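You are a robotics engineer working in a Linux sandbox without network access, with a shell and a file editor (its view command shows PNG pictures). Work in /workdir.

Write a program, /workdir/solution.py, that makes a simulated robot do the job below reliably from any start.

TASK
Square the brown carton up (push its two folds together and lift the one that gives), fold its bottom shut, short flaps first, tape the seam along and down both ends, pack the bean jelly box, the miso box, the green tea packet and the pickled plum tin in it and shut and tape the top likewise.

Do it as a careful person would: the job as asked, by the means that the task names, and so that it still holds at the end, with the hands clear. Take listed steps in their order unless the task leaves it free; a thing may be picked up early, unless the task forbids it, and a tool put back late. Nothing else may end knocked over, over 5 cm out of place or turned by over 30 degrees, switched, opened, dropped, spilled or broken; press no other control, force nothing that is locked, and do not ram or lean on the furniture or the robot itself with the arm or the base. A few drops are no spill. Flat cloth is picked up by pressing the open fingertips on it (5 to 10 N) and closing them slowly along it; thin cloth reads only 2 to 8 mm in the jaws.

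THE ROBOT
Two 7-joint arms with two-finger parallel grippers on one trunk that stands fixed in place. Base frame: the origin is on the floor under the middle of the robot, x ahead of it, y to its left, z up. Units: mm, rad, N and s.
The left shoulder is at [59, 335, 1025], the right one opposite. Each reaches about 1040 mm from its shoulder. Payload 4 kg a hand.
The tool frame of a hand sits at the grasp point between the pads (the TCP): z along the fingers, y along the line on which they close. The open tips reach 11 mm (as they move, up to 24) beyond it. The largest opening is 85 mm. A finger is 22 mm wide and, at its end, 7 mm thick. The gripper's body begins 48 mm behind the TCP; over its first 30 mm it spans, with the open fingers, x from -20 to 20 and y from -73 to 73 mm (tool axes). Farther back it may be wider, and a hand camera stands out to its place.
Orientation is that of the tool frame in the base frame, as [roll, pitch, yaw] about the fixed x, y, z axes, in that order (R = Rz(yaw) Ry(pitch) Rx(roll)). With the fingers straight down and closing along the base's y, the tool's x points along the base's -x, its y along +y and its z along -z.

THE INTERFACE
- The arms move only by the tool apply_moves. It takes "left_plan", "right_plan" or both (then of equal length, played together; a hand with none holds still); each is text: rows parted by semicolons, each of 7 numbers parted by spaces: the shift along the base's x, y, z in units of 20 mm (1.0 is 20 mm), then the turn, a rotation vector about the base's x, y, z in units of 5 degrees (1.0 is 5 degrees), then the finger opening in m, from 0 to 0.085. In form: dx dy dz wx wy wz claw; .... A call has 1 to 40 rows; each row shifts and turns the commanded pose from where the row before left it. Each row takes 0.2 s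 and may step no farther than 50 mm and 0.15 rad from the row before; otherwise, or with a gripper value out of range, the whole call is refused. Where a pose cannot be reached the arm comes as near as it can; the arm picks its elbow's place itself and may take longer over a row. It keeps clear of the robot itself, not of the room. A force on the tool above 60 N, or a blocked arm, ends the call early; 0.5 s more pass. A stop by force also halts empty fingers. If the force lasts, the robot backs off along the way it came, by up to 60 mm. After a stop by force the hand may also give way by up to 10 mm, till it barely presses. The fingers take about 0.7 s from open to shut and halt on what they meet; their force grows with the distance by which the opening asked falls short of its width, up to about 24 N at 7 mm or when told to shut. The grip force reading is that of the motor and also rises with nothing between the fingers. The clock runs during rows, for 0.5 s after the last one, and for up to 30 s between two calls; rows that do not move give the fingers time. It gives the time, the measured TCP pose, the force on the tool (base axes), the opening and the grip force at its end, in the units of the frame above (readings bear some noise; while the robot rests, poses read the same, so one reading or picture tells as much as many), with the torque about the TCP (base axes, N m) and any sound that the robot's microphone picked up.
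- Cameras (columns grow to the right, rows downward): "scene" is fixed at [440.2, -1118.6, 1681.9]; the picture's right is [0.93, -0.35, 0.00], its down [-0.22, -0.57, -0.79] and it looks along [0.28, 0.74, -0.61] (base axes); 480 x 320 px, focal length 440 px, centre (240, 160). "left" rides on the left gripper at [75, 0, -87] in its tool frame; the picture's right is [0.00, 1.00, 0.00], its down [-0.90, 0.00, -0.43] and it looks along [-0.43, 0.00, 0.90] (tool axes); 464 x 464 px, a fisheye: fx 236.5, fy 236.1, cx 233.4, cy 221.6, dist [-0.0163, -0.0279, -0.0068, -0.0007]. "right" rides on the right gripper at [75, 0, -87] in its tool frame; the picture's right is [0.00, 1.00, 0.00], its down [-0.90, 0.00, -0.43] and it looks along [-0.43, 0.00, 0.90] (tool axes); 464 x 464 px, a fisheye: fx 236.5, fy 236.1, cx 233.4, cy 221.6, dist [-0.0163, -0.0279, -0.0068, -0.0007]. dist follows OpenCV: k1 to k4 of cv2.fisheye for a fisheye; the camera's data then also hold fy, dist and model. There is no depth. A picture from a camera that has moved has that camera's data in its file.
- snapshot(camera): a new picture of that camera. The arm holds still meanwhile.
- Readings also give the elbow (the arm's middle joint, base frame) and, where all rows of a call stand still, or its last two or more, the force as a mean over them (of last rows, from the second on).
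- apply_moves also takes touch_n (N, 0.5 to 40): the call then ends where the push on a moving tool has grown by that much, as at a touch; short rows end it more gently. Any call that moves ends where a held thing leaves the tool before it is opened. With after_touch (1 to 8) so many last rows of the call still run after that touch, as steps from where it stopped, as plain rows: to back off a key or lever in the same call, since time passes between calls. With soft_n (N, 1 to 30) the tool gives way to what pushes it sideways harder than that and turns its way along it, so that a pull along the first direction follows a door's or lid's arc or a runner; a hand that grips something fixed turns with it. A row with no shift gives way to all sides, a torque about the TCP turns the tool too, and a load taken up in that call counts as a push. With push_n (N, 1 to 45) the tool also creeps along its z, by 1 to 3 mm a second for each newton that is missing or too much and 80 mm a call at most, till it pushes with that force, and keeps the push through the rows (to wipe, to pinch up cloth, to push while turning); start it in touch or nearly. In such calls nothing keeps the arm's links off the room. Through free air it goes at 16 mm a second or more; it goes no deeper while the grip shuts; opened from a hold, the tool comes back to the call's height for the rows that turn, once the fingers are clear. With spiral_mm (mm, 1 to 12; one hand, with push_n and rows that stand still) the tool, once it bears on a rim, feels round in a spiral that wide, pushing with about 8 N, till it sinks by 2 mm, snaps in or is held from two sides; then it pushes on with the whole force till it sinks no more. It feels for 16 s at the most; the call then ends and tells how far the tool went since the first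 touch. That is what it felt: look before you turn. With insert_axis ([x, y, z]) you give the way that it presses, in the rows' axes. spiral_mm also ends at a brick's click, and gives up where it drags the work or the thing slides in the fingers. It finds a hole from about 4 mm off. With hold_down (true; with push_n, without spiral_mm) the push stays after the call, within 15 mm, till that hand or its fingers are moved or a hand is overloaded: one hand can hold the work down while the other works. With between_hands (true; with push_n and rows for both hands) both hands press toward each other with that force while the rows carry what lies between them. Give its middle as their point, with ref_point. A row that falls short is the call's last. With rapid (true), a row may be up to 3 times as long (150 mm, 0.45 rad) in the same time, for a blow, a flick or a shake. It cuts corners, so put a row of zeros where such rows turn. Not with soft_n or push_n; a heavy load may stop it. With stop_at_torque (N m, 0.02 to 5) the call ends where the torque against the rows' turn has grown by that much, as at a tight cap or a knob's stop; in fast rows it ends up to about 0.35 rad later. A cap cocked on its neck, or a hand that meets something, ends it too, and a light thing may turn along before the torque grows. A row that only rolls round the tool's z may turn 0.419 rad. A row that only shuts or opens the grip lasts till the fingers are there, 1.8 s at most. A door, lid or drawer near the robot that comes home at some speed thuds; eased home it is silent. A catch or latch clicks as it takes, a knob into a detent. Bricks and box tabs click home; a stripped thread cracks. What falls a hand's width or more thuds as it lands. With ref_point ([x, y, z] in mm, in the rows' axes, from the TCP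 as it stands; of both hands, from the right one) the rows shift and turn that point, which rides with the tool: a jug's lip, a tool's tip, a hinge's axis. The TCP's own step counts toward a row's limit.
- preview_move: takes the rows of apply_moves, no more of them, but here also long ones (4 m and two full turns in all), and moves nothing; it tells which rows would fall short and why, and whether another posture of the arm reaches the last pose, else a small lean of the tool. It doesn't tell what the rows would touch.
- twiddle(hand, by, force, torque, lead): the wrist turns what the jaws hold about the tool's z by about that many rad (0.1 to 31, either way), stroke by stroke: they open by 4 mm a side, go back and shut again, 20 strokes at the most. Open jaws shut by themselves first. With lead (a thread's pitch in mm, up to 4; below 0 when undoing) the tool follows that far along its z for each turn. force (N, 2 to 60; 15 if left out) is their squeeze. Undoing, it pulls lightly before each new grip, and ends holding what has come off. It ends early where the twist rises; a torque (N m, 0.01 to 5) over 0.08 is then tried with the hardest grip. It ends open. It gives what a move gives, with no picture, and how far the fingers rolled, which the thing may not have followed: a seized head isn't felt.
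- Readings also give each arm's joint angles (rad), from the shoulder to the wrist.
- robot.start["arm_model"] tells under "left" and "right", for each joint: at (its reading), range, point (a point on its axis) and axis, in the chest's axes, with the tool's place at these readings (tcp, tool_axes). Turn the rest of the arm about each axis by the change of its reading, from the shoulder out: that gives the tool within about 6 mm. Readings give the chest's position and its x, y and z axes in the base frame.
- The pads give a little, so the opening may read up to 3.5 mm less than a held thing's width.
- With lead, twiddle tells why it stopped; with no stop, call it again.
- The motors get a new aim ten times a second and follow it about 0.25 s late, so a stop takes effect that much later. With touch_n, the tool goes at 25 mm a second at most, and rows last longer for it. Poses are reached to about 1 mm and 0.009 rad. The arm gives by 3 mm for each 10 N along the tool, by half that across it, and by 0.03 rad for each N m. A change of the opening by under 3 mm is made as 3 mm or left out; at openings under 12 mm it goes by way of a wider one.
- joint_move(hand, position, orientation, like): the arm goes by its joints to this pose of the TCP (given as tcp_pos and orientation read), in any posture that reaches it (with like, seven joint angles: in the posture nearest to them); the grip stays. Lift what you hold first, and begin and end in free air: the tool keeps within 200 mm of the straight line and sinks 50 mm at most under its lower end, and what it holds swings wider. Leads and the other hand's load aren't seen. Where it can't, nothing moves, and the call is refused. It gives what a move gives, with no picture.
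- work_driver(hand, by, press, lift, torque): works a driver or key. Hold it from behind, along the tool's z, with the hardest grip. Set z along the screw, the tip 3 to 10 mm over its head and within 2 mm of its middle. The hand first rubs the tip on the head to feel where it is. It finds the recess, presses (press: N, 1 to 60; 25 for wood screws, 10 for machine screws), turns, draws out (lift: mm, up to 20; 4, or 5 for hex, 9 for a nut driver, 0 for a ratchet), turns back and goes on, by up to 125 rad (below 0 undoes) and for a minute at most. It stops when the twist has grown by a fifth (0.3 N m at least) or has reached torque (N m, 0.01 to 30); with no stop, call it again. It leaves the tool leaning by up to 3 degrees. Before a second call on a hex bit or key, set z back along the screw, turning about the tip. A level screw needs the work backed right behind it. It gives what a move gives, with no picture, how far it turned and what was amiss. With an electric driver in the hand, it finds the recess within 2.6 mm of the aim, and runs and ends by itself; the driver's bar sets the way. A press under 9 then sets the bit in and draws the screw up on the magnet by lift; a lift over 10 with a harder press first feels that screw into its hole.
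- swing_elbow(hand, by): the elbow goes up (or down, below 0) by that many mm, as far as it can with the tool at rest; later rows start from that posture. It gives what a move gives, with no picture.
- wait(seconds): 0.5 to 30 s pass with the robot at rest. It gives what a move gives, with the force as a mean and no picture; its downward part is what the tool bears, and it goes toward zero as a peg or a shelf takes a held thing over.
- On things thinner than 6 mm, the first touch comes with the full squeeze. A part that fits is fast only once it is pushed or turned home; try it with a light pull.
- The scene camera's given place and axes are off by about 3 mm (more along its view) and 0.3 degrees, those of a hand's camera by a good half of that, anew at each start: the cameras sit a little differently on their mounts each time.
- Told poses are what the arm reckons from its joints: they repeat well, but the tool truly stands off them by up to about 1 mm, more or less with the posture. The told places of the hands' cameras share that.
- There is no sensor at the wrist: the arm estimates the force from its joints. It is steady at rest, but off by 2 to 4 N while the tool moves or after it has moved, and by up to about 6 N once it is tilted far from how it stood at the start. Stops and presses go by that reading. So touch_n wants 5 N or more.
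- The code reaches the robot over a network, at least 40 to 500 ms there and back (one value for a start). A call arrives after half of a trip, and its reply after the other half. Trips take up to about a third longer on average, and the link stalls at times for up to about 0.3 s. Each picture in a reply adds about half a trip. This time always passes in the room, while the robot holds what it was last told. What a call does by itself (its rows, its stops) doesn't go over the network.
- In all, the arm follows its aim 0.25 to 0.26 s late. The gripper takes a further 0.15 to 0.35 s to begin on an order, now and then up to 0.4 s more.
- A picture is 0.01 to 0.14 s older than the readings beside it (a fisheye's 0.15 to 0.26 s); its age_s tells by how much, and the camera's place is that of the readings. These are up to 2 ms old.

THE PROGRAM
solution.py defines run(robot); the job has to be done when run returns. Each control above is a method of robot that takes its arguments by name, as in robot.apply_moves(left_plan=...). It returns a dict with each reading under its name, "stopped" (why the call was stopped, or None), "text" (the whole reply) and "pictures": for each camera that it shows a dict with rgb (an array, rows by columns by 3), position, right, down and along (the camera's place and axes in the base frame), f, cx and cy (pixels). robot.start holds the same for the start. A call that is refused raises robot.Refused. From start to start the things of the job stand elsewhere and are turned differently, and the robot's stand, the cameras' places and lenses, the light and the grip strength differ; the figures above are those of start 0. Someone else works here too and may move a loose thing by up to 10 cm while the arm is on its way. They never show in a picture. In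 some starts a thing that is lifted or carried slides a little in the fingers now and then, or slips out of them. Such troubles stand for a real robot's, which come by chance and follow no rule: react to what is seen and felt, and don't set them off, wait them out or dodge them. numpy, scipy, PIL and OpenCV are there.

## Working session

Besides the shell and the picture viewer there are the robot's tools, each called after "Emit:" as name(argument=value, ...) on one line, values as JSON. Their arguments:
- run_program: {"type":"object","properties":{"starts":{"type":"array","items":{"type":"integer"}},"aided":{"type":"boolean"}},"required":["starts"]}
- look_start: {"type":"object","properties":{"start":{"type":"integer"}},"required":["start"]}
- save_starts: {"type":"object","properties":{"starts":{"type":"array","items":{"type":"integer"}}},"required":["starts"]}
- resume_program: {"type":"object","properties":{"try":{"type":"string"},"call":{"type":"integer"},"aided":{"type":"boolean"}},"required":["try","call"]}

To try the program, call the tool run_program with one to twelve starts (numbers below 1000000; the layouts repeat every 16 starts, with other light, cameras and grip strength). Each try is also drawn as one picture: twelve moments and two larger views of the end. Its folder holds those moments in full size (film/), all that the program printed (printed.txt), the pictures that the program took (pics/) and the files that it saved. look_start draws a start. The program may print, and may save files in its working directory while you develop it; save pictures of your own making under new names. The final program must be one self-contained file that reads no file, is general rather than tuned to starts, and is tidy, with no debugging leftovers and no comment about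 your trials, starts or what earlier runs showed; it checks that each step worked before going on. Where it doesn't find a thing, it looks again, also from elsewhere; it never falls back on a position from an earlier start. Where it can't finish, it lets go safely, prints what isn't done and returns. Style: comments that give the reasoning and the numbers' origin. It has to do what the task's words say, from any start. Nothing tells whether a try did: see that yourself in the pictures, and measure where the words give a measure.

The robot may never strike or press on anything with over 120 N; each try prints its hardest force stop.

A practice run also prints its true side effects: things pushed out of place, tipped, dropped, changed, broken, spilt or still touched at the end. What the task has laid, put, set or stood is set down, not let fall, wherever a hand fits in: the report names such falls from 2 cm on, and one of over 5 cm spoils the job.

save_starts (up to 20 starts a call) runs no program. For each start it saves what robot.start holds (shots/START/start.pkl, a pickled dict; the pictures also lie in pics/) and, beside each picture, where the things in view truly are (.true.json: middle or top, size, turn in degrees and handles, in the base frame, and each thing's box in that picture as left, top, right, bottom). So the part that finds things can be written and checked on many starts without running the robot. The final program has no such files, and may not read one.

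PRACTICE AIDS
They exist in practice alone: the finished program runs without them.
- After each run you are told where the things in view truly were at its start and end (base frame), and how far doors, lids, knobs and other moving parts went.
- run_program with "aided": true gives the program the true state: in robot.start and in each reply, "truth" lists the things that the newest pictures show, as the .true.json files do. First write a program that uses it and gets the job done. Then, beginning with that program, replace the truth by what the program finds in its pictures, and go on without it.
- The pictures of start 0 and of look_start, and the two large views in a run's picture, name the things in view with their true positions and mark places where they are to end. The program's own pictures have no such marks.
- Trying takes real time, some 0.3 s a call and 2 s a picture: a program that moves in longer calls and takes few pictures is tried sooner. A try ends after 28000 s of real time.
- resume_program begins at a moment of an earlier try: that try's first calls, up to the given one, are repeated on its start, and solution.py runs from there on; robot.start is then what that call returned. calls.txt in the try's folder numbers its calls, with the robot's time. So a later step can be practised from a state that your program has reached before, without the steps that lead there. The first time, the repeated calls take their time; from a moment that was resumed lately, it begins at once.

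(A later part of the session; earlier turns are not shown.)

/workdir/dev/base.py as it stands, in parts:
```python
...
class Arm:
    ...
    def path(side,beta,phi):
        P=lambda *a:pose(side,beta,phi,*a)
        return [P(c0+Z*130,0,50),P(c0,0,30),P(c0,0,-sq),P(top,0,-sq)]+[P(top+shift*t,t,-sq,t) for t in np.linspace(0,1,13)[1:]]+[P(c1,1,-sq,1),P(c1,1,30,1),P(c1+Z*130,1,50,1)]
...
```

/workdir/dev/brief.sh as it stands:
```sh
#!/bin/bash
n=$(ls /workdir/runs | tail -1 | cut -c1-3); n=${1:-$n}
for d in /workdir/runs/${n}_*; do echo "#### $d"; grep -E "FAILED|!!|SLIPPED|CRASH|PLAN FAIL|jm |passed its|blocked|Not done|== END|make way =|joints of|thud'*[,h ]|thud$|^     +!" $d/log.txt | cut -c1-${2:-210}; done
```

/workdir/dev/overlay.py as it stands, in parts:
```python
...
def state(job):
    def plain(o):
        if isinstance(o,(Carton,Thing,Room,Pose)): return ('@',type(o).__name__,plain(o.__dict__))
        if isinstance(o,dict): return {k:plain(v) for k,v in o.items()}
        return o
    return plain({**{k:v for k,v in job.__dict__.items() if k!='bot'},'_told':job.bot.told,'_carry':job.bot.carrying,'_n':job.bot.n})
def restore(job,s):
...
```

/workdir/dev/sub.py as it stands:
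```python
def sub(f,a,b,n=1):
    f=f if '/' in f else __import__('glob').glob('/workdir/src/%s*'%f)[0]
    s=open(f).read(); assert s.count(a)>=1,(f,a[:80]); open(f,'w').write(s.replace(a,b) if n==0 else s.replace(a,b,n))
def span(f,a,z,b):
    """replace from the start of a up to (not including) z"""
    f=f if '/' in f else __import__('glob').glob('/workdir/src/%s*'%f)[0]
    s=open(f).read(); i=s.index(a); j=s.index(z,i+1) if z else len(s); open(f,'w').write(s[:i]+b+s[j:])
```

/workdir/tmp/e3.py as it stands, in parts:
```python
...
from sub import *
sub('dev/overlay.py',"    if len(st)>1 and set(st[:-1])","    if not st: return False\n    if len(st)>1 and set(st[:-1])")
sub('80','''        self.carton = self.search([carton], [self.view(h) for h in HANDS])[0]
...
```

```bash
cd /workdir; tail -12 runs/059_start9/log.txt | cut -c1-250; dev/brief.sh 059 200 | grep -v "CRASH" | head -70
```

```text
  111   321 catch+spa R e[0 0 1] F[2 0 4] g85 
  115   332 fold      L e[-1 -2  5] F[-4 -2  8] g0 
  116   333 press     L e[-1 -2  9] F[-5 -1 14] g0 
  117   335 withdraw  R e[-1  0  0] F[0 2 0] g85 
  118   339 turn      L e[ 2 -1  7] F[-1 -3 11] g0 
CRASH k)
                  ~~~~^^^^^^^
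  File "solution.py", line 2501, in save
    if not MOCK: pickle.dump((k,state(job),{x:job.bot.robot.start[x] for x in('arm_model','chest position','chest axes')}),open('state%02d.pkl'%(name or k),'wb'))
                 ~~~~~~~~~~~^^^^^^^^^^^^^^^^^^^^^^^^^^^^^^^^^^^^^^^^^^^^^^^^^^^^^^^^^^^^^^^^^^^^^^^^^^^^^^^^^^^^^^^^^^^^^^^^^^^^^^^^^^^^^^^^^^^^^^^^^^^^^^^^^^^^^^
_pickle.PicklingError: Can't pickle <class '<run_path>.Plan'>: import of module '<run_path>' failed

#### /workdir/runs/059_start112
#### /workdir/runs/059_start122
#### /workdir/runs/059_start125
#### /workdir/runs/059_start300
 PLAN FAIL square the carton ['-33.31', '-19.51', '-25.34']
#### /workdir/runs/059_start301
#### /workdir/runs/059_start302
 plan make way =1.00 1.00 0s ['l az113 ln32']
#### /workdir/runs/059_start307
 PLAN FAIL square the carton ['-1.02>-1.02>-1.02', '-1.04>-1.04>-1.02', '-1.19>-1.18>-1.18']
 PLAN FAIL fold a long flap ['-1.06>-1.37>-0.84', '-1.78>-0.88>-0.35>-0.26']
FAILED 5 fold the bottom's short flaps and a long one call 105 NoWay('no way to fold a long flap') 
 PLAN FAIL fold a long flap ['-0.52>-1.13>-0.64>-0.86', '-1.12>-0.04>-0.03>-0.03']
FAILED 5 fold the bottom's short flaps and a long one call 107 NoWay('no way to fold a long flap') 
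 PLAN FAIL fold a long flap ['-0.32>-0.20>-0.49>-0.37', '-1.59>-1.23>-0.56>-0.77']
FAILED 5 fold the bottom's short flaps and a long one call 107 NoWay('no way to fold a long flap') 
 PLAN FAIL fold a long flap ['-0.35>-0.92>-0.65>-0.75', '-0.92>-1.46>-0.40>-0.40']
FAILED 5 fold the bottom's short flaps and a long one call 107 NoWay('no way to fold a long flap') 
PRINT Not done: fold the bottom's short flaps and a long one; fold its last flap; tape the bottom; put the tape gun back and check the seam; turn the carton over; put it in place; pack the bean jelly 
== END call 107 t=314 {'rip': 0, 'snap': 0}
#### /workdir/runs/059_start308
#### /workdir/runs/059_start309
 PLAN FAIL square the carton ['-0.92>-0.91>-1.04', '-0.73>-0.51>-0.51>-0.51', '-0.64>-0.81>-0.64>-0.64']
#### /workdir/runs/059_start312
 PLAN FAIL square the carton ['-0.87>-0.97>-1.00', '-0.95>-0.92>-0.92', '-1.02>-1.03>-1.10']
 PLAN FAIL square the carton ['-0.94>-0.67>-0.66>-0.59', '-0.13>-0.13>-0.13>-0.13', '-0.89>-1.00>-0.84']
FAILED 2 square the carton call 67 Trouble('the carton kept moving') 
FAILED 2 square the carton call 94 Trouble('the carton kept moving') 
FAILED 2 square the carton call 123 Trouble('the carton kept moving') 
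FAILED 2 square the carton call 150 Trouble('the carton kept moving') 
PRINT Not done: square the carton; stand the carton bottom up; put it in place; fold the bottom's short flaps and a long one; fold its last flap; tape the bottom; put the tape gun back and check the s
== END call 150 t=394 {'rip': 0, 'snap': 0}
#### /workdir/runs/059_start315
 PLAN FAIL fold a long flap ['-1.83>-0.87>-0.94', '0.13>0.02>-0.01>0.08>-0.05']
FAILED 5 fold the bottom's short flaps and a long one call 78 NoWay('no way to fold a long flap') 
 PLAN FAIL fold a long flap ['-1.48>-0.85>-0.76>-0.67', '-0.65>-0.54>-0.65>-0.43']
FAILED 5 fold the bottom's short flaps and a long one call 80 NoWay('no way to fold a long flap') 
 PLAN FAIL fold a long flap ['-0.72>-0.43>-0.28>-0.32', '-0.77>-0.65>-0.61>-0.72']
FAILED 5 fold the bottom's short flaps and a long one call 80 NoWay('no way to fold a long flap') 
#### /workdir/runs/059_start9
   !!see_carton carton call 47 moved 5mm 5deg err [ 0 -4  0] 3deg skew 86.1/79.1 0.57/49/16.9
```

```bash
cd /workdir && python3 - <<'EOF'
import sys; sys.path.insert(0,'dev')
from sub import *
sub('dev/overlay.py',"for k,v in job.__dict__.items() if k!='bot'}","for k,v in job.__dict__.items() if k not in('bot','folds')}")
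EOF
sed -n '/^== 5/,$p' runs/059_start307/log.txt | cut -c1-230 | head -24; grep spot runs/059_start307/log.txt; echo; sed -n '/^== 3/,$p' runs/059_start315/log.txt | cut -c1-230 | head -60; echo;  cut -c1-200 runs/059_start312/log.txt | head -40
```

```text
== 5 fold the bottom's short flaps and a long one  call 85  t=229
 plan fold a short flap =1.00 1.00 0s ['r az134 ln9']
   see_carton carton call 90 moved 1mm 0deg err [ 0 -2  0] 0deg skew 92.1/89.7 0.49/104/47.6
   92   246 fold      R e[0 0 1] F[-2  1  3] g0 
   see_flaps carton call 96 moved 7mm 1deg err [ 3 -5  0] 0deg skew 90.9/90.5 0.49/104/47.6
 plan fold a short flap =1.00 0.93>1.00 1s ['r az-79 ln15']
   see_carton carton call 99 moved 2mm 1deg err [ 3 -4  0] 1deg skew 89.3/90.5 0.54/139/61.0
  101   272 fold      R e[0 0 0] F[ 2 -1  6] g0 
   see_flaps carton call 105 moved 1mm 1deg err [ 3 -4  0] 0deg skew 90.9/91.1 0.54/139/61.0
 PLAN FAIL fold a long flap ['-1.06>-1.37>-0.84', '-1.78>-0.88>-0.35>-0.26']
      why: -0.84 apart fold13 link7-link0 ; -0.75 l fold16 link7 s10 ; -0.03 l reach fold13
      why: -0.26 l fold16 link3 s7 ; -0.13 apart fold13 link7-link0 ; 0.13 l reach fold13
FAILED 5 fold the bottom's short flaps and a long one call 105 NoWay('no way to fold a long flap') 
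PRINT As I went to fold the bottom's short flaps and a long one: no way to fold a long flap.
== 5 fold the bottom's short flaps and a long one  call 107  t=314 AGAIN
 PLAN FAIL fold a long flap ['-0.52>-1.13>-0.64>-0.86', '-1.12>-0.04>-0.03>-0.03']
      why: -0.52 apart fold14 link7-link0 ; -0.30 l hold43 link7 s10 ; -0.30 l reach fold14
      why: -0.03 l fold16 link7 s10 ; 0.12 l reach fold13 ; 0.23 apart fold13 link7-link0
FAILED 5 fold the bottom's short flaps and a long one call 107 NoWay('no way to fold a long flap') 
PRINT As I went to fold the bottom's short flaps and a long one: no way to fold a long flap.
== 5 fold the bottom's short flaps and a long one  call 107  t=314 AGAIN
 PLAN FAIL fold a long flap ['-0.32>-0.20>-0.49>-0.37', '-1.59>-1.23>-0.56>-0.77']
      why: -0.20 l spread42 link7 s10 ; -0.14 l ease fold13[ 1.4  1.3 -1.   0.3  1.6  0.9  3.1] ; -0.08 apart fold14 link7-link0
      why: -0.56 l fold15 link7 s10 ; -0.01 l reach fold13 ; 0.02 apart fold13 link7-link0
   spot [ 307.6 -625.8  740. ] -30.0

== 3 stand the carton bottom up  call 29  t=136
 plan turn the carton =0.65 -0.04>0.50>0.55>0.65>0.65>0.65 reach 0.15>0.24>0.29>0.33>0.34>0.34 reach 11s ['l az107 ln56', 'r az-105 ln77']
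      why: 0.65 r turn10 [-42 -15 -93] s21 ; 0.65 r reach leave20
      unconvincing tape gun call 34 0.93/46/0.8 err [0 2 0] -1deg tilt 0
      unconvincing tray call 34 0.63/8/1.2 err [5 2 0] 0deg tilt 0
      unconvincing miso box call 34 0.99/15/1.5 err [ 0 -1  0] 0deg tilt 0
   36   158 take      L e[-3  4  0] F[-6  7  1] g60 R e[ 7 -6  0] F[ 8 -6  4] g0 
   37   164 turn      L e[-4  2 -1] F[-7  8  0] g60 R e[ 8 -6 -1] F[11 -4  2] g0 
   38   167 set       L e[-1  0  0] F[ 2  2 -1] g60 R e[0 0 0] F[2 1 2] g0 
== 4 put it in place  call 41  t=169
 plan move the carton =1.00 -0.99>-1.35>-1.30 reach -1.09>-0.78>-0.99>-1.05 1.00 7s ['r az-121 ln52', 'l az-121 ln0']
   53   199 drag+set  R e[0 0 0] F[ 4 -2  1] g4 L e[0 0 0] F[-1  1  0] g4 
== 5 fold the bottom's short flaps and a long one  call 57  t=201
 plan fold a short flap =0.43 -0.34>0.25>0.25>0.39>0.37>0.35 0.23>0.34>0.34>0.37>0.37>0.43 7s ['l az-118 ln34']
      why: 0.43 l reach start0 ; 0.47 l still fold6 link6 ; 0.93 l fold11 [  58   34 -152] s13
   65   225 fold      L e[0 0 1] F[0 2 2] g0 
   see_flaps carton call 69 moved 1mm 2deg err [-2 -3  0] 0deg skew 88.5/89.5 0.50/111/42.4
 plan fold a short flap =1.00 1.00 3s ['l az-150 ln22']
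   74   253 fold      L e[1 0 1] F[-1 -1  2] g0 
   see_flaps carton call 78 moved 3mm 1deg err [-2 -3  0] 0deg skew 88.5/90.3 0.56/175/60.0
 PLAN FAIL fold a long flap ['-1.83>-0.87>-0.94', '0.13>0.02>-0.01>0.08>-0.05']
      why: -0.87 apart fold14 [   0    0 -205]-[  58   34 -152] ; 0.08 l reach catch3 ; 0.51 l ease catch3[ 0.2  1.1 -0.3  0.4  0.5  1.9 -1.3]
      why: 0.13 apart fold14 [-42  15 -93]-[ -6 -10 -16] ; 0.90 l catch3 [ -7 -46   7] s22 ; 1.00 r ease fold13[ 0.8  1.1 -0.6  0.8  1.5  1.3  2.6]
FAILED 5 fold the bottom's short flaps and a long one call 78 NoWay('no way to fold a long flap') 
PRINT As I went to fold the bottom's short flaps and a long one: no way to fold a long flap.
== 5 fold the bottom's short flaps and a long one  call 80  t=309 AGAIN
 PLAN FAIL fold a long flap ['-1.48>-0.85>-0.76>-0.67', '-0.65>-0.54>-0.65>-0.43']
      why: -0.67 apart fold13 [   0    0 -165]-[  7  55 -63] ; 0.09 l reach catch3 ; 0.53 l ease catch3[ 0.2  1.1 -0.2  0.4  0.5  1.9 -1.3]
      why: -0.43 apart fold13 [-42 -15 -93]-[ -7  25 -27] ; 0.94 l catch3 [ -7 -46   7] s22
FAILED 5 fold the bottom's short flaps and a long one call 80 NoWay('no way to fold a long flap') 
PRINT As I went to fold the bottom's short flaps and a long one: no way to fold a long flap.
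== 5 fold the bottom's short flaps and a long one  call 80  t=309 AGAIN
 PLAN FAIL fold a long flap ['-0.72>-0.43>-0.28>-0.32', '-0.77>-0.65>-0.61>-0.72']
      why: -0.28 apart fold13 [   0    0 -165]-[-42 -15 -93] ; 0.10 l reach catch3 ; 0.51 l ease catch3[ 0.2  1.1 -0.3  0.4  0.5  1.9 -1.3]
      why: -0.61 apart fold13 [-42 -15 -93]-[ -7  25 -27] ; 0.94 l catch3 [ -7 -46   7] s22
FAILED 5 fold the bottom's short flaps and a long one call 80 NoWay('no way to fold a long flap') 
PRINT As I went to fold the bottom's short flaps and a long one: no way to fold a long flap.
== 5 fold the bottom's short flaps and a long one  call 80  t=309 AGAIN
 plan fold a long flap =0.34 -0.48>0.07>0.03>-0.09>-0.02 0.16>0.30>0.23>0.27>0.34>0.20 34s ['l az-116 ln10', 'r az-124 ln45']
      why: 0.34 apart fold13 [   0    0 -250]-[  58   34 -152] ; 0.92 l catch3 [ -7 -46   7] s22 ; 0.96 r reach fold13
   88   353 over      L e[0 0 0] F[2 2 1] g85 
   89   357 catch+spa L e[0 0 1] F[ 0 -1  4] g85 
   93   366 fold      R e[0 0 0] F[ 2 -1  1] g0 
   94   367 press     R e[ 1 -1  1] F[ 2 -2  3] g0 
   95   370 withdraw  L e[0 0 1] F[ 2 -1 -2] g85 
CRASH k)
                  ~~~~^^^^^^^
  File "solution.py", line 2501, in save
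    if not MOCK: pickle.dump((k,state(job),{x:job.bot.robot.start[x] for x in('arm_model','chest position','chest axes')}),open('state%02d.pkl'%(name or k),'wb'))
                 ~~~~~~~~~~~^^^^^^^^^^^^^^^^^^^^^^^^^^^^^^^^^^^^^^^^^^^^^^^^^^^^^^^^^^^^^^^^^^^^^^^^^^^^^^^^^^^^^^^^^^^^^^^^^^^^^^^^^^^^^^^^^^^^^^^^^^^^^^^^^^^^^^
_pickle.PicklingError: Can't pickle <class '<run_path>.Plan'>: import of module '<run_path>' failed


== 0 find the things  call 0  t=0
 plan look =0.86 0.34>0.69>0.86 2s ['l az121 ln19']
 plan look =1.00 1.00 2s ['r az59 ln9']
      unconvincing tape gun call 6 0.55/71/0.8 err [  9 -55   0] 92deg tilt 0
 plan look =1.00 1.00 1s ['r az95 ln4']
room [654.1 -31.8 740. ] -45.0 {'left': array([0.1, 0.2], dtype=float32), 'right': array([0.1, 0.1], dtype=float32)}
== 1 choose where to work  call 8  t=20
   spot [ 350.  -505.6  740. ] -12.0
== 2 square the carton  call 8  t=20
 PLAN FAIL square the carton ['-0.87>-0.97>-1.00', '-0.95>-0.92>-0.92', '-1.02>-1.03>-1.10']
      why: -0.87 l raise23 [ 70 -12 -90] s15 ; 0.35 l reach raise19 ; 0.47 l ease raise15[ 0.9  1.5 -0.6  0.6  0.5  0.1  1.7]
      why: -0.92 l raise23 [ -7  40 -45] s15 ; 0.30 l ease raise15[ 0.9  1.4 -0.3  0.7 -0.6  0.1  0.9] ; 0.65 l reach raise19
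      why: -1.03 l raise22 [ 70 -12 -90] s15 ; 0.39 l ease raise15[ 0.8  1.5 -0.7  0.6  0.6  0.1  1.6] ; 0.42 l reach raise24
 plan slide the carton =1.00 1.00 1s ['r az120 ln3']
   15    53 hover     R e[0 0 0] F[1 0 2] g80 
   18    56 down      R e[0 0 0] F[1 0 0] g80 
   19    61 push      R e[1 0 0] F[ 0 -2  1] g80 
 PLAN FAIL square the carton ['-0.94>-0.67>-0.66>-0.59', '-0.13>-0.13>-0.13>-0.13', '-0.89>-1.00>-0.84']
      why: -0.59 l raise23 [ 87 -12 -91] s15 ; 0.23 l ease leave49[ 0.5  0.9 -0.5  1.6 -2.   0.4 -2.9]
      why: -0.13 l raise24 [-42 -15 -93] s15 ; 0.08 l reach start0
      why: -0.84 l raise24 [  87   12 -107] s18 ; 0.74 l reach back39
 plan slide the carton =1.00 1.00 1s ['r az131 ln0']
   27    88 hover     R e[0 1 0] F[2 0 0] g80 
   30    91 down      R e[0 0 0] F[0 0 1] g80 
   31    95 push      R e[-1  1  0] F[ 1 -1  1] g80 
 plan square the carton =0.86 0.88>0.86>0.86 6s ['l az85 ln44', 'r az-134 ln41']
      unconvincing tape gun call 42 0.66/19/0.5 err [8 1 0] 0deg tilt 0
   43   125 hover     L e[0 0 0] F[ 0  0 -2] g0 R e[0 0 0] F[0 1 1] g36 
      unconvincing tape gun call 45 0.73/16/0.1 (no truth)
 plan square the carton =0.87 0.85>0.87>0.87 6s ['l az87 ln45', 'r az-132 ln41']
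      unconvincing tape gun call 49 0.67/20/0.6 (no truth)
 plan square the carton =0.88 0.86>0.86>0.88 5s ['l az90 ln47', 'r az-133 ln41']
      unconvincing tape gun call 53 0.67/20/0.7 (no truth)
   54   152 hover     L e[0 0 0] F[ 0  1 -2] g0 R e[0 0 0] F[ 1 -1  2] g36 
      unconvincing tape gun call 56 0.70/14/0.1 (no truth)
 plan square the carton =0.89 0.89>0.89 4s ['l az92 ln48', 'r az-135 ln41']
      unconvincing tape gun call 60 0.71/21/0.6 (no truth)
 plan square the carton =0.90 0.90>0.90 2s ['l az89 ln53', 'r az-132 ln41']
      unconvincing tape gun call 64 0.69/19/0.5 (no truth)
   65   174 hover     L e[ 0 -1  0] F[ 0  2 -3] g0 R e[0 0 0] F[-1 -1  2] g36 
```

```bash
cd /workdir && wc -l src/* dev/* && ls runs | tail -20
```

```text
    147 src/10_geometry.py
    179 src/20_body.py
    185 src/30_things.py
    226 src/40_planner.py
    155 src/50_motion.py
    254 src/60_vision.py
    451 src/70_plans.py
    685 src/80_job.py
     11 src/90_run.py
    285 dev/base.py
     28 dev/base0.py
      3 dev/brief.sh
     11 dev/build.py
     52 dev/data.py
     42 dev/geo.py
     25 dev/kin.py
      2 dev/last.sh
      9 dev/lay.py
      0 dev/layouts
     13 dev/load.py
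      2 dev/log.sh
      4 dev/logs.sh
      3 dev/mk.sh
     53 dev/mock.py
     19 dev/mont.py
      9 dev/multi.py
    236 dev/overlay.py
     16 dev/plan_view.py
     26 dev/room.py
      0 dev/rooms.json
     12 dev/shots.py
      7 dev/sub.py
     14 dev/tips.py
   3164 totalwc: dev/layouts: Is a directory
```

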